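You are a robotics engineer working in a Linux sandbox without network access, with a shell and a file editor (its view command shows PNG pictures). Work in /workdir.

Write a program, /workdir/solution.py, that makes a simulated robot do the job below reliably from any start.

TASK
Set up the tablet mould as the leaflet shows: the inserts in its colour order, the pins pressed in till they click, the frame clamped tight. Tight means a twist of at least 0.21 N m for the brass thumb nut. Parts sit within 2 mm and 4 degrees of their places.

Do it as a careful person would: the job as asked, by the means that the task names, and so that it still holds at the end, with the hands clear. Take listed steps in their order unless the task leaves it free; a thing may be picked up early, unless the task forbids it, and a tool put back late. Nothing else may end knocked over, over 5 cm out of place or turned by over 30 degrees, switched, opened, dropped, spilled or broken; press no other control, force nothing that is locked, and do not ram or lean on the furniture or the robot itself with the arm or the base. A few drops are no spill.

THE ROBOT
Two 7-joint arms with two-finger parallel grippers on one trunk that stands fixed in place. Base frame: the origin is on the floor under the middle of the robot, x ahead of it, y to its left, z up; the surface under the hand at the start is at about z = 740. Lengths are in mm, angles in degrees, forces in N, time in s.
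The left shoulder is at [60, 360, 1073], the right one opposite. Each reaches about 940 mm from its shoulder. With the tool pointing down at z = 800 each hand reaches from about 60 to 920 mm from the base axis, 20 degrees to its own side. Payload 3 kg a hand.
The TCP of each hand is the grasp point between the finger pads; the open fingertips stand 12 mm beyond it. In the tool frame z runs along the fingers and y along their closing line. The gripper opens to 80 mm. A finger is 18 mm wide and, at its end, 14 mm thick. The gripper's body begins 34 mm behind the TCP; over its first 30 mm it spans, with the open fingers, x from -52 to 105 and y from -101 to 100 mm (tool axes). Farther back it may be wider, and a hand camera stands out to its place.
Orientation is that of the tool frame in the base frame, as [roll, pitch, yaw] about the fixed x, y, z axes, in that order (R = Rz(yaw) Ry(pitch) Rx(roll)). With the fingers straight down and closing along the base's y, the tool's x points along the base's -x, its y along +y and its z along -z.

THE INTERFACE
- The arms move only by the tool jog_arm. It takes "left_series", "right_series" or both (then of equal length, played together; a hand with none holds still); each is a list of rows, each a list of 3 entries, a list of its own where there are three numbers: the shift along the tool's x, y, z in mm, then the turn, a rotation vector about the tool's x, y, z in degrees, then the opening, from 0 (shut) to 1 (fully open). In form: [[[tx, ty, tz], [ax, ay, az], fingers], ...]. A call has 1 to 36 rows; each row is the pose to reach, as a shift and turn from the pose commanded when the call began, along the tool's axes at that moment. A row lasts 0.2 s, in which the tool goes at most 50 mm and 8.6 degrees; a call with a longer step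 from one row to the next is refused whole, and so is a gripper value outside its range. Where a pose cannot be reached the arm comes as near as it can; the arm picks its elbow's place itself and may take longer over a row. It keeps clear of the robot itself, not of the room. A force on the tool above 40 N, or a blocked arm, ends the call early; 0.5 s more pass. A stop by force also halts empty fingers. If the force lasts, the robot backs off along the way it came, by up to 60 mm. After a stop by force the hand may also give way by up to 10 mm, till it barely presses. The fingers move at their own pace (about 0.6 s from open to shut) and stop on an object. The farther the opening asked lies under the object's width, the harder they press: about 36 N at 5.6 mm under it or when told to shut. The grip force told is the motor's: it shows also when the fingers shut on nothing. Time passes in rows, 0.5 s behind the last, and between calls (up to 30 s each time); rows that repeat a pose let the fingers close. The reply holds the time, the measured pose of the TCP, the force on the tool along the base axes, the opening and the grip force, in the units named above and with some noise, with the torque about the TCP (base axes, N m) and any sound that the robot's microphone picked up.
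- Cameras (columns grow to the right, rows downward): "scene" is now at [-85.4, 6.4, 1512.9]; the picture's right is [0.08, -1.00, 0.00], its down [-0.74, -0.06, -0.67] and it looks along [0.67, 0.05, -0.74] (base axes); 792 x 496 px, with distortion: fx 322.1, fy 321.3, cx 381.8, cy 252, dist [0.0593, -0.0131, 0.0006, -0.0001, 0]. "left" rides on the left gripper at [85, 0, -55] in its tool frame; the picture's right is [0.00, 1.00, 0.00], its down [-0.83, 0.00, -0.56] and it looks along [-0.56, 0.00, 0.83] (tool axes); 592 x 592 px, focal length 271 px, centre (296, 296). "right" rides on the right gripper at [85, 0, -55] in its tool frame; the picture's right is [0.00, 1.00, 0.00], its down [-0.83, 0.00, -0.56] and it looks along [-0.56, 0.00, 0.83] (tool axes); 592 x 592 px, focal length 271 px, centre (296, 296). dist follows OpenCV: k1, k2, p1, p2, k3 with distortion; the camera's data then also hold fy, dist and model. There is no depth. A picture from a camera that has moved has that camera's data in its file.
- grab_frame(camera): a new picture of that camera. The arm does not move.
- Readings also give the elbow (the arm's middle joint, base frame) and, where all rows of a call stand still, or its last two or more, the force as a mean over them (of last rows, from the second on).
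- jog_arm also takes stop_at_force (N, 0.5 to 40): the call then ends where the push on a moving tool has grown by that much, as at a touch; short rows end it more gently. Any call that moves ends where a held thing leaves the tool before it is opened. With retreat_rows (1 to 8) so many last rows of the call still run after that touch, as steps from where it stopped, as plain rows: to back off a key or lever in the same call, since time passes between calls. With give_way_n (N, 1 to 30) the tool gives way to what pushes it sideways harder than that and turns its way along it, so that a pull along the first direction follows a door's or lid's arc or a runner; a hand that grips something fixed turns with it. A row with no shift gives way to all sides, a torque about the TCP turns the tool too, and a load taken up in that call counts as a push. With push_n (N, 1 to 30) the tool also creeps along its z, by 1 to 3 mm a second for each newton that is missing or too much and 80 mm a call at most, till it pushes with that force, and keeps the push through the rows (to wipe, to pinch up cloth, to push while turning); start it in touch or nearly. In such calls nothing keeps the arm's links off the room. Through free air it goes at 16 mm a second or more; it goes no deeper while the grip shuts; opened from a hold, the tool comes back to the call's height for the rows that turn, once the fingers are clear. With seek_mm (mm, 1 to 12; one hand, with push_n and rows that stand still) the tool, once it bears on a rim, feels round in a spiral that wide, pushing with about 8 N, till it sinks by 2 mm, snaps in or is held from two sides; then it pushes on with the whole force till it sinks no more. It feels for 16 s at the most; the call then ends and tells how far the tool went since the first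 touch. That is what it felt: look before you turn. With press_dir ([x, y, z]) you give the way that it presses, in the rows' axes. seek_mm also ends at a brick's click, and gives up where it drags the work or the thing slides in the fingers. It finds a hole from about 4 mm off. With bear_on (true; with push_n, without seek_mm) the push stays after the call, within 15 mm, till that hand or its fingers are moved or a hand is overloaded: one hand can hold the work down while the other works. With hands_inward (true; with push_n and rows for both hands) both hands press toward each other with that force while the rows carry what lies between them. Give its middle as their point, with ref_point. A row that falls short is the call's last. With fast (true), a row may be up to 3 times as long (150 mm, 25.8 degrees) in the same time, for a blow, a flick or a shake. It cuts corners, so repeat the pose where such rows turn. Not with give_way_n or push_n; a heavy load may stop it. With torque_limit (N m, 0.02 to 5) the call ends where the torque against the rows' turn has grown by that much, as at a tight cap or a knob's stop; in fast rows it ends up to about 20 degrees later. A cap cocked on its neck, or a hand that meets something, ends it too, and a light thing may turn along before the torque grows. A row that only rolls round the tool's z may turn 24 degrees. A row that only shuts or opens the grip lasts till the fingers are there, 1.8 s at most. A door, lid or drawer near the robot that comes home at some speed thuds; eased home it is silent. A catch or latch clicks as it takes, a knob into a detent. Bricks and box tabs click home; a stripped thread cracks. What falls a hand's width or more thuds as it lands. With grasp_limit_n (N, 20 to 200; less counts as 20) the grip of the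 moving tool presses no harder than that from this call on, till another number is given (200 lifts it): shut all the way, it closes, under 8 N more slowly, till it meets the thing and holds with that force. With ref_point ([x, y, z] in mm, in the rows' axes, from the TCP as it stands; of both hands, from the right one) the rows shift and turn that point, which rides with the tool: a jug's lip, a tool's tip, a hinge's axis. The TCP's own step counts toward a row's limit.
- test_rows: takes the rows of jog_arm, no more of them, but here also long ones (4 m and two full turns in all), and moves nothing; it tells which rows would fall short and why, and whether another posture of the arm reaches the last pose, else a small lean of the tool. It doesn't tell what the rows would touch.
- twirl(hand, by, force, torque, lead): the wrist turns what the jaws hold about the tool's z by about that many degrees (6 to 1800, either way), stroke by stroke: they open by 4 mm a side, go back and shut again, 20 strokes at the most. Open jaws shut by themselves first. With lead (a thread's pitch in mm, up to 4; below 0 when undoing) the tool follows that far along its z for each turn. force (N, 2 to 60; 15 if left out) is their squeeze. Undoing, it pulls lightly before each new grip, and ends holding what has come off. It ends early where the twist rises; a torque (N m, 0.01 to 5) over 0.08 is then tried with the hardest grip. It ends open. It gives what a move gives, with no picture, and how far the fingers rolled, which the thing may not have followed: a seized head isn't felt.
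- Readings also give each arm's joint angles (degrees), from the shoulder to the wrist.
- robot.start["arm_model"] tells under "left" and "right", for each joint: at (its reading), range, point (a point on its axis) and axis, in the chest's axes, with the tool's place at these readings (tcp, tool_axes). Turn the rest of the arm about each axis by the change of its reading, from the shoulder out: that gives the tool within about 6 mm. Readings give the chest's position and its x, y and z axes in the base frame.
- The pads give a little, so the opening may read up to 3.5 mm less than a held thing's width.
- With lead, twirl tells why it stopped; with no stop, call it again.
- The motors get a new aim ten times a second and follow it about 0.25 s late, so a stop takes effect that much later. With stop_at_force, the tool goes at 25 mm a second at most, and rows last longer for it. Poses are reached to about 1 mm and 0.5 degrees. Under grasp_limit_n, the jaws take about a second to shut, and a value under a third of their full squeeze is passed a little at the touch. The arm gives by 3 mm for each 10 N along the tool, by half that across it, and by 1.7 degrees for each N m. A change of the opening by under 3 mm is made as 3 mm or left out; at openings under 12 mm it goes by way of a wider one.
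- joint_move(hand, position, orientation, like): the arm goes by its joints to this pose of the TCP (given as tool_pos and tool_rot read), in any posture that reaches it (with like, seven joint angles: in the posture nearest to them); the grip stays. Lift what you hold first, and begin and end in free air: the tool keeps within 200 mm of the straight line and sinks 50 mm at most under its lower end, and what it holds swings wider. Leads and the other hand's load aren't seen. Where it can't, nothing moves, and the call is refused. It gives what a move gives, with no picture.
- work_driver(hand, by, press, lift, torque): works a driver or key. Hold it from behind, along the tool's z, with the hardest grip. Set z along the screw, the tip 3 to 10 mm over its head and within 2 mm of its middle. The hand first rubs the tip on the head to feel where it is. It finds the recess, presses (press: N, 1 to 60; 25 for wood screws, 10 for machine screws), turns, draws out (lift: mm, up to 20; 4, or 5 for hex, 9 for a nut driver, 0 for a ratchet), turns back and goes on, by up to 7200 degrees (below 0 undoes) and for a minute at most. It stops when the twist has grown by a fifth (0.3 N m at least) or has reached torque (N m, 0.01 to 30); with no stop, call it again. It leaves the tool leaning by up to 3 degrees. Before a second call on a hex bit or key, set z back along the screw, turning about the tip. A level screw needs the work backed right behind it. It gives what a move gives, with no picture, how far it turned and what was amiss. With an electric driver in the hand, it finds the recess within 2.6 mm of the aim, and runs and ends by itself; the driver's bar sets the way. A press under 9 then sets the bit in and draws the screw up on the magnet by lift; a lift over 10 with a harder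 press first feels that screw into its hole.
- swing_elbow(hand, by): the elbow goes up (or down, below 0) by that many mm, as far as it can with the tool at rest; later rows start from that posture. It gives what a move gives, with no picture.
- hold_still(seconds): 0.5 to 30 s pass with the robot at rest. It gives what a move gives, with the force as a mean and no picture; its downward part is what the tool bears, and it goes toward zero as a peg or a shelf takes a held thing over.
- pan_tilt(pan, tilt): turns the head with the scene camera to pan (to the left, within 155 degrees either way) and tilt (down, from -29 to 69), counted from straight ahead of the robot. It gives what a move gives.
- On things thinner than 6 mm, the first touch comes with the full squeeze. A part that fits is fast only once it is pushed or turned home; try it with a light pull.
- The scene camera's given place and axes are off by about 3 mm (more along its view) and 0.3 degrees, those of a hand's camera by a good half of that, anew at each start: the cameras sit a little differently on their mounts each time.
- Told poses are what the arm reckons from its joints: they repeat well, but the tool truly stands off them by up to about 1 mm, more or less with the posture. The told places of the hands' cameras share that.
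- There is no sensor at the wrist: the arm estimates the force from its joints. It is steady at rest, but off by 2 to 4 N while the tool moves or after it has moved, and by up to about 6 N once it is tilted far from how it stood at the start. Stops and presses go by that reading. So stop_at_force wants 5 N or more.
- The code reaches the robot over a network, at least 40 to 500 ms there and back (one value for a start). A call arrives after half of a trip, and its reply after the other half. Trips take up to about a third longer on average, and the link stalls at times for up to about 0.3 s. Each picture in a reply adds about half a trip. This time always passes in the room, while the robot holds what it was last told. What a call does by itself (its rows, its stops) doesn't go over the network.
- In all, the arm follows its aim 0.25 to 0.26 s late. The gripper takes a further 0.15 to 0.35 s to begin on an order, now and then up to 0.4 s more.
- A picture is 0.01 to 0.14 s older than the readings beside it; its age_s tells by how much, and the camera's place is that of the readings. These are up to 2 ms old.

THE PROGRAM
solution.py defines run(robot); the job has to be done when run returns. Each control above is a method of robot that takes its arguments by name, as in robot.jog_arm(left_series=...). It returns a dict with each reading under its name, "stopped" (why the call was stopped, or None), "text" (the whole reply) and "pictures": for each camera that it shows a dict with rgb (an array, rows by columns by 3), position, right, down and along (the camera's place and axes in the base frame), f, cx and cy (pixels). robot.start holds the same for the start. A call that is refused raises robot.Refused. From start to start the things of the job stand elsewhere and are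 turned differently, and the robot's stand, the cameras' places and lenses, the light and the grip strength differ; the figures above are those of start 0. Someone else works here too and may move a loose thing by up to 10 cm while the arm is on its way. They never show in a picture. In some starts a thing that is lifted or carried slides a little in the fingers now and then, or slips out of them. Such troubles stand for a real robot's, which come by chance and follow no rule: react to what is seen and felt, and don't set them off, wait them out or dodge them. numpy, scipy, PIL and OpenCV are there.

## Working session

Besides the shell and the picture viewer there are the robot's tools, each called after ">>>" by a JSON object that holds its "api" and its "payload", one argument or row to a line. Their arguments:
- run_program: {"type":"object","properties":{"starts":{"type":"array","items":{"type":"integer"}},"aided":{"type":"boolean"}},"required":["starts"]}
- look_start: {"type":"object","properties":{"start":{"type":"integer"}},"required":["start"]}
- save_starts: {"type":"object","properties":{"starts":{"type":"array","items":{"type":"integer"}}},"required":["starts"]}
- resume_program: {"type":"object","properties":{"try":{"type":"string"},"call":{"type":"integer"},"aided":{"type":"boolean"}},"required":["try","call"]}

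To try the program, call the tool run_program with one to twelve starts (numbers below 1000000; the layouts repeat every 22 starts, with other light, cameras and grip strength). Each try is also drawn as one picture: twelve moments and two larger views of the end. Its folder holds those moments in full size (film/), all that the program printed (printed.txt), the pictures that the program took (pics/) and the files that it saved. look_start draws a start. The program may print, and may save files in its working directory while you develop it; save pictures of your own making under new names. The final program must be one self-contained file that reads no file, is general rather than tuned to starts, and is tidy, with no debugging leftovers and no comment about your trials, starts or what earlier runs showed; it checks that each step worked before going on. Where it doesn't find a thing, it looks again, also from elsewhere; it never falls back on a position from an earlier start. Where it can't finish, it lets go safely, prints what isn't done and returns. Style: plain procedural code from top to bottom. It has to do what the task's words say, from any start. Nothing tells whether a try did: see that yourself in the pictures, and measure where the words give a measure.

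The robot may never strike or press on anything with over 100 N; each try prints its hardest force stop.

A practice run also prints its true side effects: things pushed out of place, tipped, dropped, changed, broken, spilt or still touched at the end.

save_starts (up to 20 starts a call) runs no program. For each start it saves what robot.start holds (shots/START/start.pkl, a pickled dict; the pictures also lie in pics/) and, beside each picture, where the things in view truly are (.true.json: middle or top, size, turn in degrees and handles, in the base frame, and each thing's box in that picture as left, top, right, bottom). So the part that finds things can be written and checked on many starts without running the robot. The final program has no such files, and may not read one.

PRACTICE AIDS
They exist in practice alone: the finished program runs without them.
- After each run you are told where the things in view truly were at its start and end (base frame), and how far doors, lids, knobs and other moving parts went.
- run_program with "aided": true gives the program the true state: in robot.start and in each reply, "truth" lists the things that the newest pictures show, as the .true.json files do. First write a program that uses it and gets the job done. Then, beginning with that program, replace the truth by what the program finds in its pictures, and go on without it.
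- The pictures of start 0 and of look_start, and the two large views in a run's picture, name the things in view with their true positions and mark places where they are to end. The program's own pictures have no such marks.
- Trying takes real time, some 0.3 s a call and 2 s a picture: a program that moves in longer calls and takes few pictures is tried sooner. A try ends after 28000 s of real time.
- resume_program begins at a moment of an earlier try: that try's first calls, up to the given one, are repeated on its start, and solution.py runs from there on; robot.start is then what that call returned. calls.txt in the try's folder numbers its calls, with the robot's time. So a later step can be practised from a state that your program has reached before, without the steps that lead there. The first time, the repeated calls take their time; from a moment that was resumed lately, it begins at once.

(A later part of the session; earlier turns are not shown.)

```bash
cd /workdir; cat dev/p2.py dev/p3.py
```

```text
# ---------------------------------------------------------------- finding things

SURE = {'carrier': 0.55, 'frame': 0.55, 'block': 0.5, 'insert': 0.42, 'nut': 0.5, 'pin': 0.64}


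def sure(thing):
    return thing is not None and thing['match'] > SURE[thing['kind']]


def spots(view, colour, share, z):
    """Patches of a colour: their pixels, their place at height z and their apparent area in mm2."""
    found = []
    for blob in blobs(coloured(view, colour, share)):
        middle = blob.mean(0)
        ray, p = rays(view, middle), on_plane(view, middle, z)
        if ray[2] < -0.25 * norm(ray) and 330 < p[0] < 1080 and abs(p[1]) < 640:
            found.append((blob, p, len(blob) * (norm(p - view['C']) / view['f']) ** 2 / norm(ray) ** 3))
    return found


def blob_hue(view, blob):
    r, g, b = sample(view['image'], blob).mean(0)
    return heading([r - (g + b) / 2, 0.866 * (g - b)])


def distinct(things, spacing, place=lambda thing: thing['p']):
    """The best matches among those that stand for the same thing."""
    kept = []
    for thing in sorted(things, key=lambda thing: -thing['match']):
        if all(norm(place(thing) - place(other)) > spacing for other in kept):
            kept.append(thing)
    return kept


def find_large(thing, views):
    """The carrier, the frame or the pin block, anywhere around the place given."""
    found = []
    for view in views:
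        for place in scan(thing, view, np.arange(-90, 90, 3) + heading(thing['R'][:, 0])):
            found.append(fit(place, [view]))
    if thing['kind'] == 'carrier' and not thing['filled']:
        found += [dict(place, R=place['R'] @ turn('z', 180)) for place in found]
    found = [dict(place, match=match(place, views)) for place in found]
    return fit(best_of(found), views, reaches=(5, 3, 2, 2))


def come_to_rest(thing, views, rises):
    """Fit a thing seen in the first view: flat on the table or, if that is clearly better, on top of something."""
    yaws, tilt = (range(0, 180, 30), 12) if thing['kind'] == 'insert' else ((0,), 1)
    found = []
    for rise in (0,) + rises:
        p = on_plane(views[0], project(views[0], thing['p']), thing['p'][2] + rise)
        start = best_of(fit(dict(thing, p=p, R=turn('z', yaw)), views[:1], reaches=(10, 6, 4, 2)) for yaw in yaws)
        if not found:
            found.append(fit(start, views, reaches=(4, 3, 2)))
            if found[0]['match'] > 0.85:
                break
        found.append(fit(start, views, (8, 8, 8, tilt, tilt, tilt), (8, 6, 6, 4, 3, 2)))
    best = best_of(found)
    raised = norm(best['R'][:2, 2]) > 0.06 or best['p'][2] > thing['p'][2] + 6
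    return best if raised and best['match'] > found[0]['match'] + 0.1 else found[0]


def find_inserts(views, colour):
    found = []
    for view in views:
        for blob, p, area in spots(view, colour, 0.5, TABLE + 12):
            if 1200 < area < 9000:
                others = [other for other in views if other is not view]
                found.append(come_to_rest(lying('insert', p, 0, colour), [view] + others, (11, 22, 33)))
    return distinct(found, 40)


def hole_lead(insert, views):
    """Positive if the insert's pin hole shows at its +x end, negative if at the other."""
    depth = {HOLE: [0], -HOLE: [0]}
    for view, x in itertools.product(views, depth):
        inside, around = (project(view, points(insert, level(loop, z)))
                          for loop, z in ((ring(1.2, 6, x), -7), (ring(6.5, 12, x), -5)))
        if sample(view['free'], around).min() > 0.9:
            tint = channel(view, insert['colour'])
            depth[x].append(1 - sample(tint, inside).mean() / max(np.percentile(sample(tint, around), 30), 1))
    return max(depth[HOLE]) - max(depth[-HOLE])


def find_nuts(views):
    found = []
    for view in views:
        for blob, p, area in spots(view, 'brass', 0.7, TABLE + 11):
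            if 180 < area < 1500 and blob_hue(view, blob) > 35.5:
                others = [other for other in views if other is not view]
                found.append(come_to_rest(lying('nut', p, 0, 'brass'), [view] + others, (10, 21, 32, 42)))
    return distinct(found, 20)


def pin_at(head, yaw, slope):
    R = turn('z', yaw) @ turn('y', -slope)
    return {'kind': 'pin', 'colour': 'red', 'R': R, 'p': head + 19 * R[:, 0]}


def head_of(pin):
    return points(pin, [-19, 0, 0])


def head_rays(view):
    """Lines of sight to the red pin heads; a patch large enough for two gives three."""
    found = []
    for blob, p, area in spots(view, 'red', 0.55, TABLE + 8):
        if 50 < area < 750 and blob_hue(view, blob) > 3:
            middle = blob.mean(0)
            found.append(middle)
            if area > 330:
                along = (blob - middle) @ np.linalg.svd(blob - middle, full_matrices=False)[2][0]
                found += [blob[along > 0].mean(0), blob[along <= 0].mean(0)]
    return [ray / norm(ray) for ray in (rays(view, uv) for uv in found)]


def find_pins(views, near=None):
    """Lying pins; with near, only those within 90 mm of that place."""
    sights = [(view['C'], ray) for view in views for ray in head_rays(view)]
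    heads = []
    for (c1, d1), (c2, d2) in itertools.combinations(sights, 2):
        if norm(c1 - c2) > 20 and norm(np.cross(d1, d2)) > 0.15:
            t = np.linalg.lstsq(np.column_stack([d1, -d2]), c2 - c1, rcond=None)[0]
            a, b = c1 + t[0] * d1, c2 + t[1] * d2
            if norm(a - b) < 3 + 0.008 * t.max() and TABLE + 1 < (a + b)[2] / 2 < TABLE + 45:
                heads.append((a + b) / 2)
    heads += [c + d * (TABLE + 8 - c[2]) / d[2] for c, d in sights]
    found, tried = [], []
    for head in heads:
        if any(norm(head - other) < 6 for other in tried) or (near is not None and norm(head - near) > 90):
            continue
        tried.append(head)
        starts = [pin_at(head, yaw, slope) for yaw in range(0, 360, 8) for slope in (-6.5, 9)]
        starts = sorted(starts, key=lambda pin: -match(pin, views))[:4]
        found.append(best_of(fit(pin, views, (5, 5, 5, 1, 8, 20), (4, 3, 2, 2)) for pin in starts))
    return distinct(found, 11, head_of)


def read_order(view, carrier):
    """The colours from left to right in the leaflet's pictures of the filled mould."""
    marks = []
    for colour in COLOURS:
        for blob in blobs(coloured(view, colour, 0.42), 12):
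            ray = rays(view, blob.mean(0))
            p = view['C'] + ray * (carrier['p'][0] + 150 - view['C'][0]) / max(ray[0], 0.01)
            if p[2] > TABLE + 5 and abs(p[1] - carrier['p'][1]) < 300 and len(blob) < 2500:
                marks.append((colour, blob.mean(0), len(blob), p[1]))
    votes = {}
    for row in itertools.product(*([mark for mark in marks if mark[0] == colour] for colour in COLOURS)):
        row = sorted(row, key=lambda mark: -mark[3])
        steps, sizes = np.diff([mark[1] for mark in row], axis=0), np.array([mark[2] for mark in row])
        pitch = norm(steps.mean(0))
        if (norm(steps - steps.mean(0)).max() < 0.25 * pitch and pitch < 3 * np.sqrt(sizes.mean())
                and sizes.max() < 2.5 * sizes.min()):
            order = tuple(mark[0] for mark in row)
            votes[order] = votes.get(order, 0) + sizes.sum()
    return max(votes, key=votes.get, default=None)


# ---------------------------------------------------------------- room for the hands

MAP_CORNER = np.array([300, -700])
MAP_SIZE = (900, 1400)
SHOULDER = np.array([60, 360, 1073])
DOWN = np.diag([-1.0, 1.0, -1.0])
# Palm, the box on its back, the camera and the wrist, in the tool frame.
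HAND_BODY = np.vstack([part.reshape(-1, 3) for part in (
    grid((-22, -8, 8, 22), np.linspace(-100, 100, 15), (-35, -100)),
    grid((-52, -40), (-25, -8, 8, 25), (-42, -80)),
    grid((40, 56, 73, 85, 97, 109), (-20, -7, 7, 20), (-45, -83)),
    prism(ring(65, 16), -230, -150))])


def map_surroundings(views, things):
    """Heights of what is not part of the job, and where the table is.

    Standing leaflets show as paper that no picture sees through; they rise from their front edge.
    """
    cells = grid(*(start + 2 + np.arange(0, size, 4) for start, size in zip(MAP_CORNER, MAP_SIZE)), [TABLE])[:, :, 0]
    bare = np.zeros(cells.shape[:2], bool)
    paper, clutter = ~bare, ~bare
    for view in views:
        image = cv2.GaussianBlur(view['image'], (0, 0), 1.2)
        uv = project(view, cells)
        rgb, seen = sample(image, uv), sample(view['free'], uv) > 0.9
        warmth = (rgb[..., 0] - rgb[..., 2]) / (rgb[..., 0] + rgb[..., 2] + 1)
        grey = np.ptp(rgb, axis=2) < 0.2 * rgb.max(2)
        bare |= seen & grey & (warmth < 0.03)
        paper &= ~seen | (grey & (warmth > 0.03))
        uv = project(view, cells + 10 * UP)
        rgb = sample(image, uv)
        clutter &= (sample(view['free'], uv) < 0.9) | (np.ptp(rgb, axis=2) > 0.25 * rgb.max(2))
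    carrier = next(thing for thing in things if thing['kind'] == 'carrier')
    paper &= (cells[..., 0] > carrier['p'][0]) & (abs((cells - carrier['p']) @ carrier['R'])[..., :2] > (55, 175)).any(2)
    paper = cv2.morphologyEx(paper.astype(np.uint8), cv2.MORPH_OPEN, np.ones((13, 13)))
    behind = np.maximum.accumulate(cv2.dilate(paper, np.ones((5, 1))))
    heights = np.minimum(12 * np.cumsum(behind, 0), 275).astype(np.float32)
    known = np.array([(head_of(thing) if thing['kind'] == 'pin' else thing['p'])[:2] for thing in things])
    for blob in blobs(clutter.T & (heights.T == 0), 25):
        if len(blob) < 250 and norm(MAP_CORNER + 4 * blob[:, None] - known).min() > 12:
            heights[tuple(blob.astype(int).T)] = 22
    table = cv2.morphologyEx(cv2.morphologyEx(bare.astype(np.uint8), cv2.MORPH_OPEN, np.ones((7, 7))),
                             cv2.MORPH_CLOSE, np.ones((31, 31)))
    state['surroundings'], state['table'] = (np.kron(layer, np.ones((4, 4), np.float32))
                                             for layer in (heights + TABLE, table))


def seated_parts(carrier):
    """What the carrier holds."""
    parts = [insert_seat(carrier, k, colour) for k, colour in carrier['filled'].items()]
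    parts += [pin_seat(carrier, k) for k in carrier['pinned']]
    parts += [frame_seat(carrier)] * carrier['framed']
    return parts + [nut_seat(carrier, k, 4) for k in carrier['nuts']]


def solid(thing):
    """Points that span a thing."""
    if thing['kind'] == 'pin':
        return points(thing, np.vstack([PIN_HEAD, prism(ring(4.5, 6), 14, PIN_TIP)[:, [2, 0, 1]]]))
    top = SIZE[thing['kind']][2] / 2
    return points(thing, prism(OUTLINE[thing['kind']], -top, top))


def height_map(without=None):
    """Heights on a 1 mm grid: as they are, and spread by 8 mm for the bulky parts of the hand."""
    carrier = state['carrier']
    shapes = [(stud_top(carrier, k)[2], [ring(4.5, 8, *stud_top(carrier, k)[:2])]) for k in range(2)]
    for thing in [carrier] + seated_parts(carrier) + [thing for thing in state['loose'] if thing is not without]:
        if thing['kind'] == 'pin':
            for first, last, radius in ((-26, -19, 7.5), (-19, -12, 7.5), (-12, 1, 4.5), (1, 14, 4.5), (14, 26, 3)):
                part = points(thing, prism(ring(radius, 12), first, last)[:, [2, 0, 1]])
                shapes.append((part[:, 2].max(), [cv2.convexHull(part[:, :2].astype(np.float32))[:, 0]]))
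        elif thing['kind'] == 'frame':
            shapes.append((solid(thing)[:, 2].max(),
                           [points(thing, level(loop, 0))[:, :2] for loop in [OUTLINE['frame']] + WINDOWS]))
        else:
            part = solid(thing)
            shapes.append((part[:, 2].max(), [cv2.convexHull(part[:, :2].astype(np.float32))[:, 0]]))
    heights = np.zeros(MAP_SIZE, np.float32)
    for z, loops in sorted(shapes, key=lambda shape: shape[0]):
        cv2.fillPoly(heights, [np.round(16 * (loop - MAP_CORNER)[:, ::-1]).astype(np.int32) for loop in loops],
                     float(z), shift=4)
    heights = np.maximum(heights, state['surroundings'])
    return heights, cv2.dilate(heights, np.ones((17, 17)))


def headroom(heights, P):
    """How far the lowest of these points stays above what lies under it."""
    cell = np.clip(np.round(P[:, :2] - MAP_CORNER).astype(int), 0, np.array(MAP_SIZE) - 1)
    return (P[:, 2] - heights[cell[:, 0], cell[:, 1]]).min()


def finger_room(room, p, R, width, opening, margin):
    """Headroom of the fingers, grown by a margin, on their way from an opening down to a width."""
    inner, outer = width / 2 + 1, opening / 2 + margin
    across = np.linspace(-9 - margin, 9 + margin, 7)
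    finger = np.vstack([grid(across, np.linspace(inner, outer + 14, 9), [12]).reshape(-1, 3),
                        grid(across, [inner, outer + 8, outer + 16], [-6]).reshape(-1, 3),
                        grid(across, [outer + 21], [-20]).reshape(-1, 3)])
    return headroom(room[0], p + np.vstack([finger, finger * [1, -1, 1]]) @ R.T)


def body_clear(room, p, R):
    return headroom(room[1], p + HAND_BODY @ R.T) > 6


def attitude(yaw, lean=0, roll=0):
    """Fingers down. At yaw 0 the camera is on the robot's side; a positive lean lowers it."""
    return turn('z', yaw) @ DOWN @ turn('y', -lean) @ turn('x', roll)


def tilt_and_yaw(R):
    tilt = swing_onto(-UP, R[:, 2])
    return tilt, heading((matrix(-tilt) @ R @ DOWN)[:, 0])


def from_shoulder(hand, p):
    return p - SHOULDER * [1, SIDE[hand], 1]


def wrist_middle(hand, p, R):
    """The yaw at which the last joint stands in the middle of its range."""
    return heading(from_shoulder(hand, p - 210 * R[:, 2])) - 45 * SIDE[hand]


def spare_reach(hand, p, R):
    arm = from_shoulder(hand, p - 210 * R[:, 2])
    along = arm @ R[:, 2]
    return 719 - np.hypot(along, norm(arm - along * R[:, 2]) - 88)


def strain(hand, p, R):
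    """0 for an easy pose, more near the arm's limits, inf beyond them."""
    reach = spare_reach(hand, p, R)
    roll = abs(wrap(tilt_and_yaw(R)[1] - wrist_middle(hand, p, R)))
    if reach < 4 or roll > 157:
        return np.inf
    return max(0, 30 - reach) / 3 + max(0, roll - 135) / 4 + roll / 100


# ---------------------------------------------------------------- moving

TRANSIT = 860.0
EXACT = 0.62


def command(control, **arguments):
    state['reply'] = getattr(state['robot'], control)(**arguments)
    return state['reply']


def pose(hand):
    roll, pitch, yaw = state['reply'][hand + '_tool_rot']
    return np.array(state['reply'][hand + '_tool_pos'], float), turn('z', yaw) @ turn('y', pitch) @ turn('x', roll)


def way(hand, goals, step=45.0, swing=7.5):
    """Poses from the present one through the goals, turning the way that the wrist allows."""
    p0, R0 = pose(hand)
    tilt0, yaw0 = tilt_and_yaw(R0)
    wrist = wrist_middle(hand, p0, R0) + SIDE[hand] * (state['reply'][hand + '_joint angles'][6] + 45)
    yaw0 = wrist + wrap(yaw0 - wrist)
    poses = []
    for p1, R1 in goals:
        tilt1, yaw1 = tilt_and_yaw(R1)
        middle = wrist_middle(hand, p1, R1)
        yaw1 = yaw0 + wrap(yaw1 - yaw0) if abs(wrap(yaw1 - yaw0)) < 15 else middle + wrap(yaw1 - middle)
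        count = int(np.ceil(max(norm(p1 - p0) / step, np.hypot(norm(tilt1 - tilt0), yaw1 - yaw0) / swing, 1)))
        poses += [(p0 + (p1 - p0) * t, matrix(tilt0 + (tilt1 - tilt0) * t) @ attitude(yaw0 + (yaw1 - yaw0) * t))
                  for t in np.arange(1, count + 1) / count]
        p0, tilt0, yaw0 = p1, tilt1, yaw1
    return poses


def series(hand, poses):
    """Rows for these poses, in whole steps of the arm's resolution: 1 mm and half a degree."""
    p0, R0 = pose(hand)
    return {hand + '_series': [[(np.round(p - p0) @ R0).tolist(), (np.round(2 * rotvec(R @ R0.T)) / 2 @ R0).tolist(),
                                state['opening'][hand] / 80] for p, R in poses]}


def in_reach(hand, *goals):
    reply = state['robot'].test_rows(**series(hand, way(hand, goals, 200, 40)))
    return 'fall short' not in reply['text']


def follow(hand, poses, **options):
    """Go through the poses; tells whether no stop came between."""
    poses = poses + poses[-1:]
    for first in range(0, len(poses), 36):
        if command('jog_arm', **series(hand, poses[first:first + 36]), **options)['stopped']:
            return False
    return True


def move(hand, *goals, step=45.0, within=3.0):
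    """Go through the goals in free air and come to rest at the last."""
    p, R = goals[-1]
    for _ in range(3):
        if not follow(hand, way(hand, goals, step)):
            raise RuntimeError(f"the {hand} hand was stopped: {state['reply']['stopped']}")
        miss = max(abs(pose(hand)[0] - p).max(), 2 * abs(rotvec(R @ pose(hand)[1].T)).max())
        if miss < within:
            return
        goals = goals[-1:]
    if miss > 3:
        raise RuntimeError(f'the {hand} hand falls short')


def at_height(p, z):
    return np.array([p[0], p[1], z])


def rise(hand, z=TRANSIT):
    p, R = pose(hand)
    if p[2] < z - 2:
        move(hand, (at_height(p, z), R), step=25, within=12)


def travel(hand, p, R):
    """Go up, across and down to a pose, drawing back from tall things on the way."""
    room = height_map()
    p0, R0 = pose(hand)
    first, last = at_height(p0, max(p0[2], TRANSIT)), at_height(p, max(p[2], TRANSIT))
    load = state['held'].get(hand)
    body = np.vstack([HAND_BODY, grid([0], (-50, 0, 50), [12])[0, :, 0]] + ([solid(load)] if load else []))
    for back in (0, 50, 100, 150, 220):
        across = [(first, R0), (first - [back, 0, 0], R0), (last - [back, 0, 0], R), (last, R)]
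        if back == 0:
            across = across[::3]
        poses = [(q, S) for q, S in way(hand, across, 20) if min(norm((q - p0)[:2]), norm((q - p)[:2])) > 15
                 or min(norm(rotvec(S.T @ R0)), norm(rotvec(S.T @ R))) > 5]
        if all(headroom(room[1], q + body @ S.T) > 5 and spare_reach(hand, q, S) > 0 for q, S in poses):
            break
    goals = across[int(p0[2] > TRANSIT - 2):]
    move(hand, *goals, *([(p, R)] if p[2] < TRANSIT else []))


def park(hand):
    p = np.array([400.0, 500 * SIDE[hand], 940])
    if norm(pose(hand)[0] - p) > 20:
        travel(hand, p, attitude(0))


def lower(hand, p, R, force=10):
    """Come down gently; tells whether the hand got there without meeting anything."""
    near = way(hand, [(p + 8 * UP, R)], 5) if pose(hand)[0][2] > p[2] + 9 else []
    last = [(p + z * UP, R) for z in np.arange(min(6, pose(hand)[0][2] - p[2] - 2), 0, -2)]
    return follow(hand, near + last + [(p, R)], stop_at_force=force) or pose(hand)[0][2] < p[2] + 1.5


def set_fingers(hand, opening):
    """Open or shut the fingers; gives the width at which they stand."""
    state['opening'][hand] = float(np.clip(opening, 0, 80))
    return command('jog_arm', **series(hand, [pose(hand)]))[hand + '_gripper_width']


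def push_down(hand, force, rows=6, **options):
    """Press straight down. Gives the height reached and what was heard."""
    down = (-UP @ pose(hand)[1]).tolist()
    reply = command('jog_arm', **series(hand, [pose(hand)] * rows), push_n=force, press_dir=down, **options)
    return pose(hand)[0][2], str(reply.get('heard', ''))


# ---------------------------------------------------------------- looking

def held_thing(hand):
    """What a hand holds, in the base frame."""
    p, R = pose(hand)
    thing = state['held'][hand]
    return dict(thing, p=p + R @ thing['p'], R=R @ thing['R'])


def hold(hand, thing):
    p, R = pose(hand)
    state['held'][hand] = dict(thing, p=(thing['p'] - p) @ R, R=R.T @ thing['R'])


def look(hand):
    picture = state['robot'].grab_frame(camera=hand)['pictures'][hand]
    return make_view(picture, hand, *pose(hand), state['reply'][hand + '_gripper_width'])


def masked(view, things):
    """The view without the pixels that these things cover."""
    view = dict(view, free=view['free'].copy())
    for thing in things:
        hide(view, solid(thing))
    return view


def hide_fingers(view, hand):
    """The view without the pixels that the other hand's fingertips cover."""
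    p, R = pose(hand)
    inner = state['reply'][hand + '_gripper_width'] / 2
    for side in (1, -1):
        hide(view, p + grid((-9, 9), side * (inner + np.array([0, 14])), (-20, 12)).reshape(-1, 3) @ R.T)
    return view


def look_at(hand, target, swing=0, height=TRANSIT):
    """A close picture of a place, from as nearly above it as reach and room allow."""
    room = height_map()
    outward = from_shoulder(hand, target) * [1, 1, 0]
    R = attitude(heading(outward) / 2 + swing)
    for back in range(0, 400, 15):
        p = at_height(target - 15 * R[:, 0] - back * outward / norm(outward), height)
        if spare_reach(hand, p, R) > 15 and body_clear(room, p, R) and finger_room(room, p, R, 0, 80, 8) > 10:
            break
    if hand not in state['held']:
        state['opening'][hand] = 80
    travel(hand, p, R)
    return look(hand)


def nearest_hand(p):
    return min(SIDE, key=lambda hand: norm(from_shoulder(hand, p)))


def overview(shift):
    """Pictures of the whole table from both hands, taken above the leaflets."""
    views = []
    for hand in SIDE:
        rise(hand)
    for stops in (((430, 420), (430, -120)), ((450, 130), (470, -370))):
        for hand in ('left', 'right')[::1 if stops[0][1] > 300 else -1]:
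            x, y = stops[hand == 'right']
            if hand not in state['held']:
                state['opening'][hand] = 80
            move(hand, (np.array([x + shift[0], y + shift[1], 1010.0]), attitude(shift[2], 15)))
        for hand in SIDE:
            views.append(masked(look(hand), [held_thing(hand)] if hand in state['held'] else []))
    return views
```

```bash
cd /workdir; cat dev/p4.py
```

```text
# ---------------------------------------------------------------- keeping track of the things

NEAR_FLAT = (50, 50, 1, 0.3, 0.3, 50)


def loose(kind, colour=None):
    return [thing for thing in state['loose'] if thing['kind'] == kind and colour in (None, thing['colour'])]


def forget(things):
    state['loose'] = [thing for thing in state['loose'] if not any(thing is other for other in things)]


def name_of(thing):
    return f"the {thing['colour'] or ''} {thing['kind']}".replace('  ', ' ')


def without_fitted(views):
    """The views without the pins and nuts that are already on the mould."""
    fitted = [part for part in seated_parts(state['carrier']) if part['kind'] in ('pin', 'nut')]
    return [masked(view, fitted) for view in views]


def calibrate(views):
    for hand in SIDE:
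        own = [view for view in views if view['hand'] == hand]
        state['mount'][hand] = np.median([mount_error(view)[0] for view in own], 0)
        for view in own:
            view['C'] = view['C'] + view['R'] @ state['mount'][hand]


def survey(shift):
    """Find everything anew."""
    views = overview(shift)
    if not state['mount']:
        calibrate(views + state['first views'])
    carrier = find_large(state['carrier'], views)
    if not sure(carrier):
        raise RuntimeError('the carrier is not to be seen')
    state['carrier'].update(carrier)
    views = without_fitted(views)
    found = [find_large(lying('block', carrier['p'] - [110, 290, 0], 0, 'wood'), views)]
    if not carrier['framed']:
        found.append(find_large(lying('frame', carrier['p'] - [100, 0, 0], 0), views))
    found += [best_of(find_inserts(views, colour)) for colour in COLOURS if colour not in carrier['filled'].values()]
    state['loose'] = [thing for thing in found + find_nuts(views) + find_pins(views) if sure(thing)]
    map_surroundings(views, [carrier] + state['loose'])


def locate(thing, views):
    """Bring the place of the carrier, the frame or the block up to date; tells whether it was seen."""
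    seen = fit(thing, views, NEAR_FLAT)
    if seen['match'] < 0.7:
        anew = find_large(thing, views)
        if anew['match'] > seen['match'] + 0.1:
            seen = fit(anew, views, NEAR_FLAT, (3, 2, 2))
    if sure(seen):
        thing.update(lying(thing['kind'], seen['p'], heading(seen['R'][:, 0]), thing['colour']))
    return sure(seen)


def close_look(hand, thing):
    """Measure a thing and its large neighbours from two sides; gives the thing as it lies now."""
    kind = thing['kind']
    views = without_fitted([look_at(hand, thing['p'], swing * SIDE[hand]) for swing in (35, -35)])
    for large in [state['carrier']] + loose('frame') + loose('block'):
        if large is not thing and norm(solid(large) - thing['p']).min() < 70:
            locate(large, views)
    if kind == 'frame':
        found = [dict(thing, match=1)] if locate(thing, views) else []
    elif kind == 'insert':
        found = [dict(insert, R=insert['R'] @ turn('z', 180 * (hole_lead(insert, views) < 0)))
                 for insert in find_inserts(views, thing['colour'])[:1]]
    elif kind == 'nut':
        found = find_nuts(views)
    else:
        found = [fit(pin, views, (5, 5, 5, 1, 10, 10), (3, 2, 2)) for pin in find_pins(views, thing['p'])]
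    found = [seen for seen in found if sure(seen) and norm(seen['p'] - thing['p']) < 130]
    if not found:
        raise RuntimeError(f'{name_of(thing)} is no longer where it was')
    nearest = min(found, key=lambda seen: norm(seen['p'] - thing['p']))
    forget([thing] + [other for other in loose(kind) if any(norm(other['p'] - seen['p']) < 25 for seen in found)])
    state['loose'] += found
    return nearest


def check_hold(hand):
    if abs(state['reply'][hand + '_gripper_width'] - state['held'][hand]['width']) > 3:
        raise RuntimeError(f"{name_of(state['held'][hand])} has slipped")


def measure_hold(hand, views):
    """See how a thing sits in the fingers; it may have slid along the pads or swivelled between them."""
    check_hold(hand)
    p, R = pose(hand)
    thing = held_thing(hand)
    axes = (R.T @ thing['R']) ** 2
    firm, slid = (np.sqrt(np.append([slide ** 2, 0.5, slide ** 2] @ axes, [0.5, swivel ** 2, 0.5] @ axes))
                  for slide, swivel in ((1.5, 2), (6, 12)))
    seen = fit(thing, views, firm, (5, 4, 3, 2, 2))
    starts = []
    for x, z, swivel in itertools.product((-6, 0, 6), (-4, 2, 8), (-14, 0, 14)):
        S = matrix(swivel * R[:, 1])
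        starts.append(dict(thing, p=p + S @ (thing['p'] - p) + R @ [x, 0, z], R=S @ thing['R']))
    moved = best_of(fit(start, views, slid) for start in starts)
    hold(hand, moved if moved['match'] > seen['match'] + 0.08 else seen)


# ---------------------------------------------------------------- taking and laying down

LEANS = (0, 7, -7, 14, -14, 21, -21, 28, -28, 35, -35)
# Cost, play between a finger and the thing, margin around the fingers.
CARE = ((0, 8, 5), (3, 5, 3), (7, 3, 1.5), (12, 2, 0.5))
DETOUR = 25


def grips(kind):
    """Ways to hold a thing: cost, point on it, yaw of the hand, width, and how far under
    that point the fingers reach at best and at least."""
    if kind == 'insert':
        return [(0, (0, 0, 9), 0, 52, 10, 7), (4, (0, 0, 9), 90, 74, 10, 7)]
    if kind == 'frame':
        return [(abs(x) / 4 + abs(y) / 4, (x, y, 5), 0, 22, 8.5, 6) for x in (0, 9, -9, 18, -18) for y in (0, 68, -68)]
    if kind == 'nut':
        return [(0, (0, 0, 8), yaw, 28, 12, 8) for yaw in range(0, 180, 15)]
    stations = ((0, 7, 9), (1, 11, 9), (2, 4, 9), (5, 15, 9), (2, -3, 9), (3, -19, 15), (9, 19, 9))
    return [(6, (0, 0, 0), 90, 52, 5, 3)] + [(cost + abs(skew) / 3, (x, 0, 0), skew, width, 5, 2)
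                                              for cost, x, width in stations for skew in (0, 12, -12, 24, -24)]


def in_fingers(thing, point, p, R):
    """Where a thing will be in the tool frame once the fingers have shut on a point of it."""
    axes = R.T @ thing['R']
    at = (points(thing, point) - p) @ R * [1, 0, 1]
    if thing['kind'] == 'pin' and abs(axes[1, 0]) < 0.7:
        axes = matrix(swing_onto(axes[:, 0], axes[:, 0] * [1, 0, 1])) @ axes
    return dict(thing, p=at - axes @ point, R=axes, station=point)


def hand_for(thing, held):
    """The pose of a hand that brings what it holds to the pose of this thing."""
    R = thing['R'] @ held['R'].T
    return thing['p'] - R @ held['p'], R


def grasps(things, use):
    """Grasps that reach and room allow, the best first.

    use tells for a hand and its hold on the thing the cost and pose of putting it to use, or None.
    """
    options, ready = [], []
    for thing in things:
        room = height_map(thing)
        rolls = (0, 8, -8, 15, -15) if thing['kind'] == 'pin' else (0,)
        for grip, flip, lean, roll, care in itertools.product(grips(thing['kind']), (0, 180), LEANS, rolls, CARE):
            options.append((grip[0] + abs(lean) / 4 + abs(roll) / 2 + care[0], thing, room, grip, flip, lean, roll, care))
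    for n, (cost, thing, room, grip, flip, lean, roll, care) in enumerate(sorted(options, key=lambda o: o[0])):
        while ready and ready[0][0] <= cost:
            yield heapq.heappop(ready)[-1]
        _, point, yaw, width, depth, least = grip
        base = turn('z', heading(thing['R'][:, 0])) if thing['kind'] == 'pin' else thing['R']
        R = base @ attitude(yaw + flip, lean, roll)
        p = points(thing, point) - R @ [lean / 5, 0, 12]
        p += base[:, 2] * ((9 - abs(lean) / 5) * abs(np.sin(np.radians(lean))) - depth)
        hands = [hand for hand in SIDE if spare_reach(hand, p, R) > 4]
        opening = min(width + 2 * care[1] + (0.35 * abs(yaw) if width < 20 else 0), 80)
        lift = max(0, 1 - finger_room(room, p, R, width, opening, care[2])) if hands else np.inf
        if depth - lift < least or not body_clear(room, p + lift * UP, R):
            continue
        p = p + lift * UP
        held = dict(in_fingers(thing, point, p, R), width=width)
        cost += 1.5 * lift + 10 * sum(norm(p - q) < 5 and norm(rotvec(R.T @ S)) < 6 for q, S in state['tried'])
        for hand in hands:
            goal = use(hand, held)
            total = cost + strain(hand, p, R) + (goal[0] if goal else DETOUR)
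            if total < np.inf:
                heapq.heappush(ready, (total, n, hand, {
                    'hand': hand, 'thing': thing, 'p': p, 'R': R, 'opening': opening, 'held': held,
                    'goal': goal and goal[1:], 'cost': total}))
    yield from (entry[-1] for entry in sorted(ready))


def choose(things, use):
    """The best grasp that the arm confirms."""
    for grasp in itertools.islice(grasps(things, use), 25):
        hand, p, R = grasp['hand'], grasp['p'], grasp['R']
        park(OTHER[hand])
        above = (at_height(p, TRANSIT), R)
        onward = [(at_height(grasp['goal'][0], TRANSIT), grasp['goal'][1]), grasp['goal']] if grasp['goal'] else []
        if in_reach(hand, above, (p, R), above, *onward):
            return grasp
    return None


def take(grasp):
    hand, thing, p, R = grasp['hand'], grasp['thing'], grasp['p'], grasp['R']
    state['tried'].append((p, R))
    state['opening'][hand] = grasp['opening']
    travel(hand, p + 55 * UP, R)
    slack = (5, 5, 0.7, 1, 1, 8) if thing['kind'] == 'pin' else (5, 5, 0.7, 0.3, 0.3, 5 * (thing['kind'] != 'nut') + 0.1)
    seen = fit(thing, [look(hand)], slack)
    if seen['match'] < SURE[thing['kind']] - 0.12 or norm(seen['p'] - thing['p']) > 6:
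        raise RuntimeError(f'{name_of(thing)} has moved')
    S = turn('z', wrap(heading(seen['R'][:, 0]) - heading(thing['R'][:, 0])))
    p, R = at_height(seen['p'] + S @ (p - thing['p']), p[2]), S @ R
    move(hand, (p + 22 * UP, R), step=15, within=EXACT)
    if not lower(hand, p, R):
        raise RuntimeError(f'something is in the way of {name_of(thing)}')
    width, wanted = set_fingers(hand, 0), grasp['held']['width']
    if not wanted - (16 if thing['kind'] == 'insert' else 3.6) < width < wanted + 2.5:
        raise RuntimeError(f'the fingers missed {name_of(thing)}')
    forget([thing])
    seen['p'][2] = thing['p'][2]
    held = state['held'][hand] = dict(in_fingers(seen, grasp['held']['station'], *pose(hand)), width=width, size=wanted)
    if thing['kind'] == 'insert':
        held['squash'] = np.where(abs(held['R'][1]) > 0.7, width / wanted, 1)
    move(hand, (p + 12 * UP, R), step=4)
    rise(hand, p[2] + 70)
    check_hold(hand)
    state['tried'].pop()


def let_go(hand, play):
    set_fingers(hand, state['held'].pop(hand)['size'] + 2 * play)


def lay_down(hand, receiver):
    """Put what a hand holds on a free part of the table that the receiving hand reaches with ease."""
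    held, room = state['held'][hand], height_map()
    free = ((room[0] < TABLE + 1) & (cv2.erode(state['table'], np.ones((31, 31))) > 0)).astype(np.uint8)
    clearance = -cv2.distanceTransform(free, cv2.DIST_L2, 5)
    if held['kind'] == 'pin':
        across = np.cross(held['R'][:, 0], UP)
        across /= norm(across)
        held = dict(held, R=np.column_stack([held['R'][:, 0], across, np.cross(held['R'][:, 0], across)]))
    places = []
    for xy, yaw in itertools.product(grid(np.arange(440, 820, 30), np.arange(-400, 520, 30)).reshape(-1, 2), range(0, 360, 30)):
        if headroom(clearance, np.append(xy, 0)[None]) < 30:
            continue
        thing = lying(held['kind'], xy, yaw, held['colour'])
        if held['kind'] == 'pin':
            thing = pin_at(thing['p'], yaw, -6.5)
        gap = headroom(clearance, solid(thing) * [1, 1, 0])
        p, R = hand_for(thing, held)
        drop = max(0.5, 1 - finger_room(room, p, R, held['width'], held['size'] + 10, 2),
                   7 - headroom(room[1], p + HAND_BODY @ R.T))
        if gap > 15 and drop < 35:
            cost = (strain(hand, p, R) + drop + max(0, 45 - gap) / 3 + norm(p - pose(hand)[0]) / 150
                    + max(0, 70 - spare_reach(receiver, thing['p'], DOWN)) / 4)
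            places.append((cost, thing, p + drop * UP, R))
    park(OTHER[hand])
    for cost, thing, p, R in sorted(places, key=lambda place: place[0])[:20]:
        if cost < np.inf and in_reach(hand, (at_height(p, TRANSIT), R), (p, R)):
            travel(hand, p + 25 * UP, R)
            lower(hand, p, R, 7)
            let_go(hand, 5)
            rise(hand)
            state['loose'].append(thing)
            return thing
    raise RuntimeError(f'there is no place to lay {name_of(held)} down')


def clear_around(thing):
    """Move aside the part of the job that hems a thing in."""
    others = [other for other in state['loose'] if other is not thing and other['kind'] != 'block']
    for other in sorted(others, key=lambda other: norm(solid(other) - thing['p']).min()):
        if norm(solid(other) - thing['p']).min() < 55:
            grasp = choose([other], lambda hand, held: None)
            if grasp:
                take(grasp)
                lay_down(grasp['hand'], grasp['hand'])
                return
    raise RuntimeError(f'there is no way to take {name_of(thing)}')


def fetch(kind, colour, use, able):
    """Take a thing in such a way that it can be put to use, if need be by laying it down elsewhere first.

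    able are the hands that can do so. Gives the hand that holds it.
    """
    for _ in range(5):
        things = loose(kind, colour)
        if not things:
            raise RuntimeError(f"{name_of({'kind': kind, 'colour': colour})} is not to be seen")
        first = next(grasps(things, use), {'thing': things[0], 'hand': nearest_hand(things[0]['p'])})
        park(OTHER[first['hand']])
        thing = close_look(first['hand'], first['thing'])
        grasp = choose([thing], use)
        if not grasp:
            clear_around(thing)
            continue
        hand = grasp['hand']
        take(grasp)
        if grasp['goal']:
            return hand
        lay_down(hand, hand if hand in able else OTHER[hand])
    raise RuntimeError(f'no useful grip on {name_of(thing)} was found')
```

```bash
cd /workdir; cat dev/p5.py
```

```text
# ---------------------------------------------------------------- putting parts in their places

def seat_pose(hand, held, seats, room):
    """Cost and pose of the easiest way for a hand to bring what it holds to one of these seats, or None."""
    ways = []
    for seat in seats:
        p, R = hand_for(seat, held)
        cost = strain(hand, p, R)
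        if hand in state['held']:
            cost += norm(rotvec(pose(hand)[1].T @ R)) / 100
        width = held['width'] - 8 * (held['width'] > 48)
        if cost < np.inf and body_clear(room, p, R) and finger_room(room, p, R, width, width + 5, 0) > -2:
            ways.append((cost, p, R))
    return min(ways, key=lambda found: found[0], default=None)


def spun(seat, axis, step):
    """A seat in all the turns about one of its axes that are the same to it."""
    return [dict(seat, R=seat['R'] @ turn(axis, angle)) for angle in range(0, 360, step)]


def able_hands(p):
    """The hands that reach a place when they lean outward."""
    return [hand for hand in SIDE if spare_reach(hand, p, attitude(0, 25)) > 10]


def line_up(hand, seats, height):
    """Bring a held part over its seat and measure both in one picture. Gives the hand's pose at the seat."""
    last = None
    for _ in range(4):
        found = seat_pose(hand, state['held'][hand], seats(), height_map())
        if not found:
            raise RuntimeError(f"{name_of(state['held'][hand])} does not reach its place as it is held")
        _, p, R = found
        if last and norm(p - last[0]) < 5 and norm(rotvec(R.T @ last[1])) < 5:
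            return p, R
        last = p, R
        if norm((pose(hand)[0] - p)[:2]) > 30:
            travel(hand, p + height * UP, R)
        move(hand, (p + height * UP, R))
        view = look(hand)
        measure_hold(hand, [view])
        if not locate(state['carrier'], [masked(view, [held_thing(hand)])]):
            raise RuntimeError('the carrier is no longer where it was')
    raise RuntimeError(f"{name_of(state['held'][hand])} cannot be lined up")


def tip_height(R):
    """How far the lowest edge of the fingertips lies under the TCP."""
    return 9 * abs(R[2, 0]) - 12 * R[2, 2]


def press_on(hand, top, R, opening, force):
    """Press on a place with the fingertips. Gives how far above it they stay and what was heard."""
    p = top - R @ [9 * R[2, 0] / -0.7, 0, 12]
    p[2] = top[2] + tip_height(R)
    rise(hand, p[2] + 16)
    state['opening'][hand] = opening
    if norm((pose(hand)[0] - p)[:2]) > 20:
        travel(hand, p + 16 * UP, R)
    move(hand, (p + 16 * UP, R))
    set_fingers(hand, opening)
    z, heard = push_down(hand, force, 14)
    rise(hand, p[2] + 45)
    return z - p[2], heard


def presser(top):
    """A hand and an attitude for pressing on a place of the mould."""
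    hand = nearest_hand(top)
    park(OTHER[hand])
    yaw = (heading(state['carrier']['R'][:, 0]) + 90) % 180 - 90
    lean = next((lean for lean in range(0, 30, 5) if spare_reach(hand, top, attitude(yaw, lean)) > 20), 30)
    return hand, attitude(yaw, lean)


def inspect(hand, part, slack):
    """Look at a part on the mould from two sides. Gives it as seen, and the views."""
    views = [look_at(hand, part['p'], swing * SIDE[hand]) for swing in (-25, 25)]
    return fit(part, views, slack), views


def set_insert(k, colour):
    carrier = state['carrier']
    room = height_map()

    def seats():
        return [insert_seat(carrier, k, colour)]

    hand = fetch('insert', colour, lambda hand, held: seat_pose(hand, held, seats(), room), able_hands(seats()[0]['p']))
    p, R = line_up(hand, seats, 50)
    move(hand, (p + 11 * UP, R), step=15, within=EXACT)
    z, _ = push_down(hand, 14, 8)
    if z > p[2] + 5:
        z, _ = push_down(hand, 14, seek_mm=3)
    if z > p[2] + 5:
        raise RuntimeError(f'the {colour} insert does not go into its pocket')
    size = state['held'][hand]['size']
    let_go(hand, 1 if size < 60 else 3)
    for force in (18, 28):
        gap, _ = press_on(hand, points(seats()[0], [0, 0, 9]), R, size - 12, force)
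        if gap < 1:
            break
    seen, views = inspect(hand, seats()[0], (3, 3, 2, 4, 4, 4))
    locate(carrier, [masked(view, [seen]) for view in views])
    seat = seats()[0]
    if (gap > 2 or not sure(seen) or norm(seen['p'] - seat['p']) > 3
            or norm(rotvec(seen['R'].T @ seat['R'])) > 3.5 or hole_lead(seen, views) < 0):
        raise RuntimeError(f'the {colour} insert does not sit right')
    carrier['filled'][k] = colour


def meeting(giver, pin):
    """Cost and pose for a hand to offer a pin head first, or None if its hold on the pin does not allow it."""
    angle = np.degrees(np.arccos(pin['R'][2, 0]))
    if abs(pin['R'][1, 0]) > 0.3 or not (3 < pin['station'][0] < 16 and 80 < angle < 113):
        return None
    lean, side = 15 + angle / 2, SIDE[giver]
    R = attitude(-90 * side, lean) if pin['R'][0, 0] > 0 else attitude(90 * side, -lean)
    return abs(angle - 91) / 2.5, np.array([state['carrier']['p'][0] - 115, 20 * side, 875]), R


def hand_over(giver):
    """Pass a pin from the hand that holds its shank to the other, which takes it by the head."""
    taker = OTHER[giver]
    offer = meeting(giver, state['held'][giver])
    if not offer:
        raise RuntimeError('the pin lies askew in the fingers')
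    travel(giver, *offer[1:])
    state['opening'][taker] = 36
    for back in (60, 25):
        pin = held_thing(giver)
        R = attitude(90 * SIDE[giver], 60)
        R = matrix(swing_onto(R @ turn('y', 30)[:, 2], pin['R'][:, 0])) @ R
        p = points(pin, [-20, 0, 0]) - 3 * R[:, 2]
        if back == 60:
            travel(taker, p - back * R[:, 2], R)
            measure_hold(giver, [look(giver), hide_fingers(look(taker), giver)])
    move(taker, (p - back * R[:, 2], R), step=20)
    if not follow(taker, way(taker, [(p, R)], 5), stop_at_force=8) and norm(pose(taker)[0] - p) > 3:
        raise RuntimeError('the hands meet before the pin is reached')
    width = set_fingers(taker, 0)
    if not 12 < width < 17:
        raise RuntimeError('the head of the pin was missed')
    state['held'][taker] = dict(in_fingers(pin, (-20, 0, 0), *pose(taker)), width=width, size=15)
    let_go(giver, 10)
    p, R = pose(giver)
    move(giver, (p - 60 * R[:, 2], R), step=15)
    measure_hold(taker, [look(taker), hide_fingers(look(giver), taker)])
    park(giver)
    return taker


def set_pin():
    carrier = state['carrier']
    hand = hand_over(fetch('pin', 'red', meeting, SIDE))
    k = min(set(range(4)) - set(carrier['pinned']), key=lambda k: -SIDE[hand] * pin_seat(carrier, k)['p'][1])
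    p, R = line_up(hand, lambda: spun(pin_seat(carrier, k), 'x', 10), 55)
    move(hand, (p + 16 * UP, R), step=15, within=EXACT)
    z, heard = push_down(hand, 25, seek_mm=4)
    if z > p[2] + 8:
        raise RuntimeError('the pin does not find its hole')
    let_go(hand, 8)
    carrier['pinned'].append(k)
    rise(hand, p[2] + 45)
    if 'snap' in heard:
        state['clicked'].add(k)


def press_pin(k):
    """Make sure that a pin stands in its hole and is home."""
    carrier = state['carrier']
    hand, R = presser(pin_seat(carrier, k)['p'])
    seen, views = inspect(hand, pin_seat(carrier, k), (6, 1, 1, 1, 2, 2))
    locate(carrier, views)
    seat = pin_seat(carrier, k)
    if seen['match'] < 0.45 or norm((seen['p'] - seat['p'])[:2]) > 4:
        carrier['pinned'].remove(k)
        state['clicked'].discard(k)
        raise RuntimeError('a pin does not stand in its hole')
    if k in state['clicked'] and seen['p'][2] < seat['p'][2] + 2.5:
        return
    gap, heard = press_on(hand, points(seat, [-PIN_TIP, 0, 0]), R, 0, 28)
    if gap > 2.5 and 'snap' not in heard:
        raise RuntimeError('a pin does not click home')
    state['clicked'].add(k)


def set_frame():
    carrier = state['carrier']
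    room = height_map()

    def seats():
        return spun(frame_seat(carrier), 'z', 180)

    def use(hand, held):
        return seat_pose(hand, held, seats(), room) if held['station'][1] == 0 else None

    hand = fetch('frame', None, use, able_hands(carrier['p']))
    for yaw in (0, 0.5, -0.5):
        p, R = line_up(hand, seats, 60)
        R = turn('z', yaw) @ R
        move(hand, (p + 30 * UP, R), step=15, within=EXACT)
        follow(hand, way(hand, [(p, R)], 2), stop_at_force=10)
        if pose(hand)[0][2] > p[2] + 4:
            push_down(hand, 10, seek_mm=2)
        if pose(hand)[0][2] < p[2] + 4:
            break
        rise(hand, p[2] + 60)
    else:
        raise RuntimeError('the frame does not go over the studs')
    let_go(hand, 3)
    rise(hand)
    seen, views = inspect(hand, frame_seat(carrier), (3, 3, 3, 2, 2, 3))
    if not sure(seen) or norm(seen['p'] - frame_seat(carrier)['p']) > 4:
        raise RuntimeError('the frame does not sit right')
    carrier['framed'] = True
    locate(carrier, views)


# ---------------------------------------------------------------- the nuts

TORQUE = 0.32
PITCH = 1.25


def upright_hand(top, room):
    """The hand that can stand upright over a stud and turn about it, or None."""
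    hand = nearest_hand(top)
    if spare_reach(hand, top, DOWN) > 12 and all(body_clear(room, top, attitude(yaw)) for yaw in range(0, 360, 20)):
        return hand
    return None


def draw_near(k):
    """Draw the mould by a stud until a hand can work on that stud."""
    carrier, room = state['carrier'], height_map()
    for _ in range(3):
        top = stud_top(carrier, k)
        if upright_hand(top, room):
            return
        hand = nearest_hand(top)
        park(OTHER[hand])
        R = attitude(heading(from_shoulder(hand, top)) / 2, 25)
        if not locate(carrier, [look_at(hand, top)]):
            raise RuntimeError('the carrier is no longer where it was')
        top = stud_top(carrier, k)
        pull = next((d for d in range(5, 60, 5) if upright_hand(top - [d - 4, 0, 0], room)), 60)
        p = top - R @ [5, 0, 12]
        p[2] = top[2] - 10 + tip_height(R)
        state['opening'][hand] = 24
        travel(hand, p + 25 * UP, R)
        if not lower(hand, p, R) or not 5 < set_fingers(hand, 0) < 10:
            raise RuntimeError('the stud was missed')
        follow(hand, way(hand, [(p - [pull, 0, 0], R)], 4))
        set_fingers(hand, 24)
        rise(hand)
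        carrier['p'] = carrier['p'] - [pull / 3, 0, 0]
        views = [look_at(hand, carrier['p'])]
        seen = find_large(carrier, views)
        if not sure(seen):
            raise RuntimeError('the carrier is no longer where it was')
        carrier.update(seen)
        room = height_map()
    raise RuntimeError('a stud stays out of reach')


def twirl(hand, angle):
    """Screw a nut down; tells whether the torque was reached."""
    reply = command('twirl', hand=hand, by=angle, lead=PITCH, torque=TORQUE, force=25)
    state['opening'][hand] = reply[hand + '_gripper_width']
    return 'torque asked' in str(reply['stopped'])


def start_nut(k):
    """Set a nut on its stud and run it most of the way down."""
    carrier = state['carrier']
    draw_near(k)
    room = height_map()
    worker = upright_hand(stud_top(carrier, k), room)

    def seats():
        return spun(nut_seat(carrier, k, 7), 'z', 15)

    def use(hand, held):
        return seat_pose(hand, held, seats(), room) if hand == worker and held['R'][2, 2] < -0.998 else None

    hand = fetch('nut', 'brass', use, [worker])
    p, R = line_up(hand, seats, 45)
    if R[2, 2] > -0.995:
        raise RuntimeError('the nut lies askew in the fingers')
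    move(hand, (p + 10 * UP, R), step=15, within=EXACT)
    z, _ = push_down(hand, 8, seek_mm=3)
    if z > p[2] + 3.5:
        raise RuntimeError('the nut does not find its stud')
    state['held'].pop(hand)
    carrier['nuts'].append(k)
    twirl(hand, 1440)
    rise(hand, p[2] + 45)


def tighten(k):
    """Turn a nut until it takes the torque. Gives the angle that this took."""
    carrier = state['carrier']
    hand = nearest_hand(stud_top(carrier, k))
    park(OTHER[hand])
    state['opening'][hand] = 44
    top = stud_top(carrier, k)
    R = attitude(wrist_middle(hand, top, DOWN) + 45 * SIDE[hand])
    travel(hand, top + 50 * UP, R)
    view = look(hand)
    locate(carrier, [view])
    seen = fit(nut_seat(carrier, k, 2), [view], (1, 1, 4, 0.5, 0.5, 0.1))
    if seen['match'] < 0.35:
        carrier['nuts'].remove(k)
        raise RuntimeError('a nut is not on its stud')
    home = nut_seat(carrier, k)['p']
    p = at_height((home + seen['p']) / 2, max(seen['p'][2], home[2]) + 7.5)
    move(hand, (p + 20 * UP, R), step=15, within=EXACT)
    if not lower(hand, p, R):
        raise RuntimeError('something is in the way of a nut')
    angle, tight = 0, False
    while not tight and angle < 2400 and pose(hand)[0][2] > home[2] + 4.5:
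        tight = twirl(hand, 480)
        angle += abs(state['reply'].get('fingers rolled', 480))
    rise(hand, p[2] + 45)
    if not tight:
        raise RuntimeError('a nut does not come tight')
    return angle


# ---------------------------------------------------------------- the job

SHIFTS = ((0, 0, 0), (40, -50, 12), (-10, 50, -12), (70, 20, 0))


def read_leaflet():
    """The colour order, once two looks at the leaflet agree on it."""
    carrier, readings = state['carrier'], []
    hand = nearest_hand(carrier['p'])
    park(OTHER[hand])
    for x, y, z in ((-110, -60, 930), (-110, 30, 910), (-70, -20, 960), (-140, 90, 900), (-140, -120, 900), (-60, 60, 920)):
        travel(hand, at_height(carrier['p'] + [x, y, 0], z), attitude(0, 30))
        order = read_order(look(hand), carrier)
        if order and order in readings:
            state['order'] = order
            return
        readings.append(order)
    raise RuntimeError('the leaflet cannot be read')


def free_hands():
    """Get both hands out of the work and lay down what they still hold."""
    for hand in sorted(SIDE, key=lambda hand: hand in state['held']):
        width = state['reply'][hand + '_gripper_width']
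        if hand in state['held'] and width < 2:
            del state['held'][hand]
        if hand not in state['held'] and state['opening'][hand] == 0:
            set_fingers(hand, width + 14)
        p, R = pose(hand)
        if R[2, 2] > -0.7:
            move(hand, (p - 50 * R[:, 2], R), step=15)
        rise(hand)
    for hand in list(state['held']):
        lay_down(hand, hand)


def attempt(step, *arguments, tries=5):
    """Do a step; after a mishap free the hands, find everything anew and try again."""
    for n in range(tries):
        try:
            if n:
                free_hands()
                survey(SHIFTS[n % len(SHIFTS)])
            return step(*arguments)
        except (RuntimeError, state['robot'].Refused) as trouble:
            print(f'Trouble: {trouble}')
            if n == tries - 1:
                raise


def find_parts():
    if 'surroundings' not in state:
        survey(SHIFTS[0])


def pin_step():
    carrier = state['carrier']
    if set(carrier['pinned']) == state['pressed']:
        set_pin()
    k = carrier['pinned'][-1]
    press_pin(k)
    state['pressed'].add(k)


def nut_step(k, finish):
    if k not in state['carrier']['nuts']:
        start_nut(k)
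    return tighten(k) if finish else None


def run(robot):
    carrier = dict(lying('carrier', (700, 80), 0), filled={}, pinned=[], framed=False, nuts=[])
    state.update(robot=robot, reply=robot.start, opening={'left': 80, 'right': 80}, gain={}, mount={}, held={},
                 carrier=carrier, loose=[], tried=[], clicked=set(), pressed=set())
    state['first views'] = [make_view(robot.start['pictures'][hand], hand, *pose(hand), 80) for hand in SIDE]
    remaining = ['the inserts', 'the pins', 'the frame', 'the nuts']
    try:
        attempt(find_parts)
        attempt(read_leaflet)
        for k, colour in enumerate(state['order']):
            attempt(set_insert, k, colour)
        remaining.pop(0)
        for _ in POCKETS:
            attempt(pin_step)
        remaining.pop(0)
        attempt(set_frame)
        remaining.pop(0)
        for k in range(2):
            attempt(draw_near, k)
        attempt(nut_step, 0, False)
        attempt(nut_step, 1, True)
        for k in (0, 1, 0, 1, 0, 1):
            if attempt(nut_step, k, True) < 30:
                break
        remaining.pop(0)
    except (RuntimeError, robot.Refused):
        print('Not done:', ', '.join(remaining))
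    try:
        free_hands()
        for hand in SIDE:
            park(hand)
    except (RuntimeError, robot.Refused) as trouble:
        print(f'The hands could not be cleared: {trouble}')
    if not remaining:
        print('The mould is set up:', ', '.join(state['order']))
```

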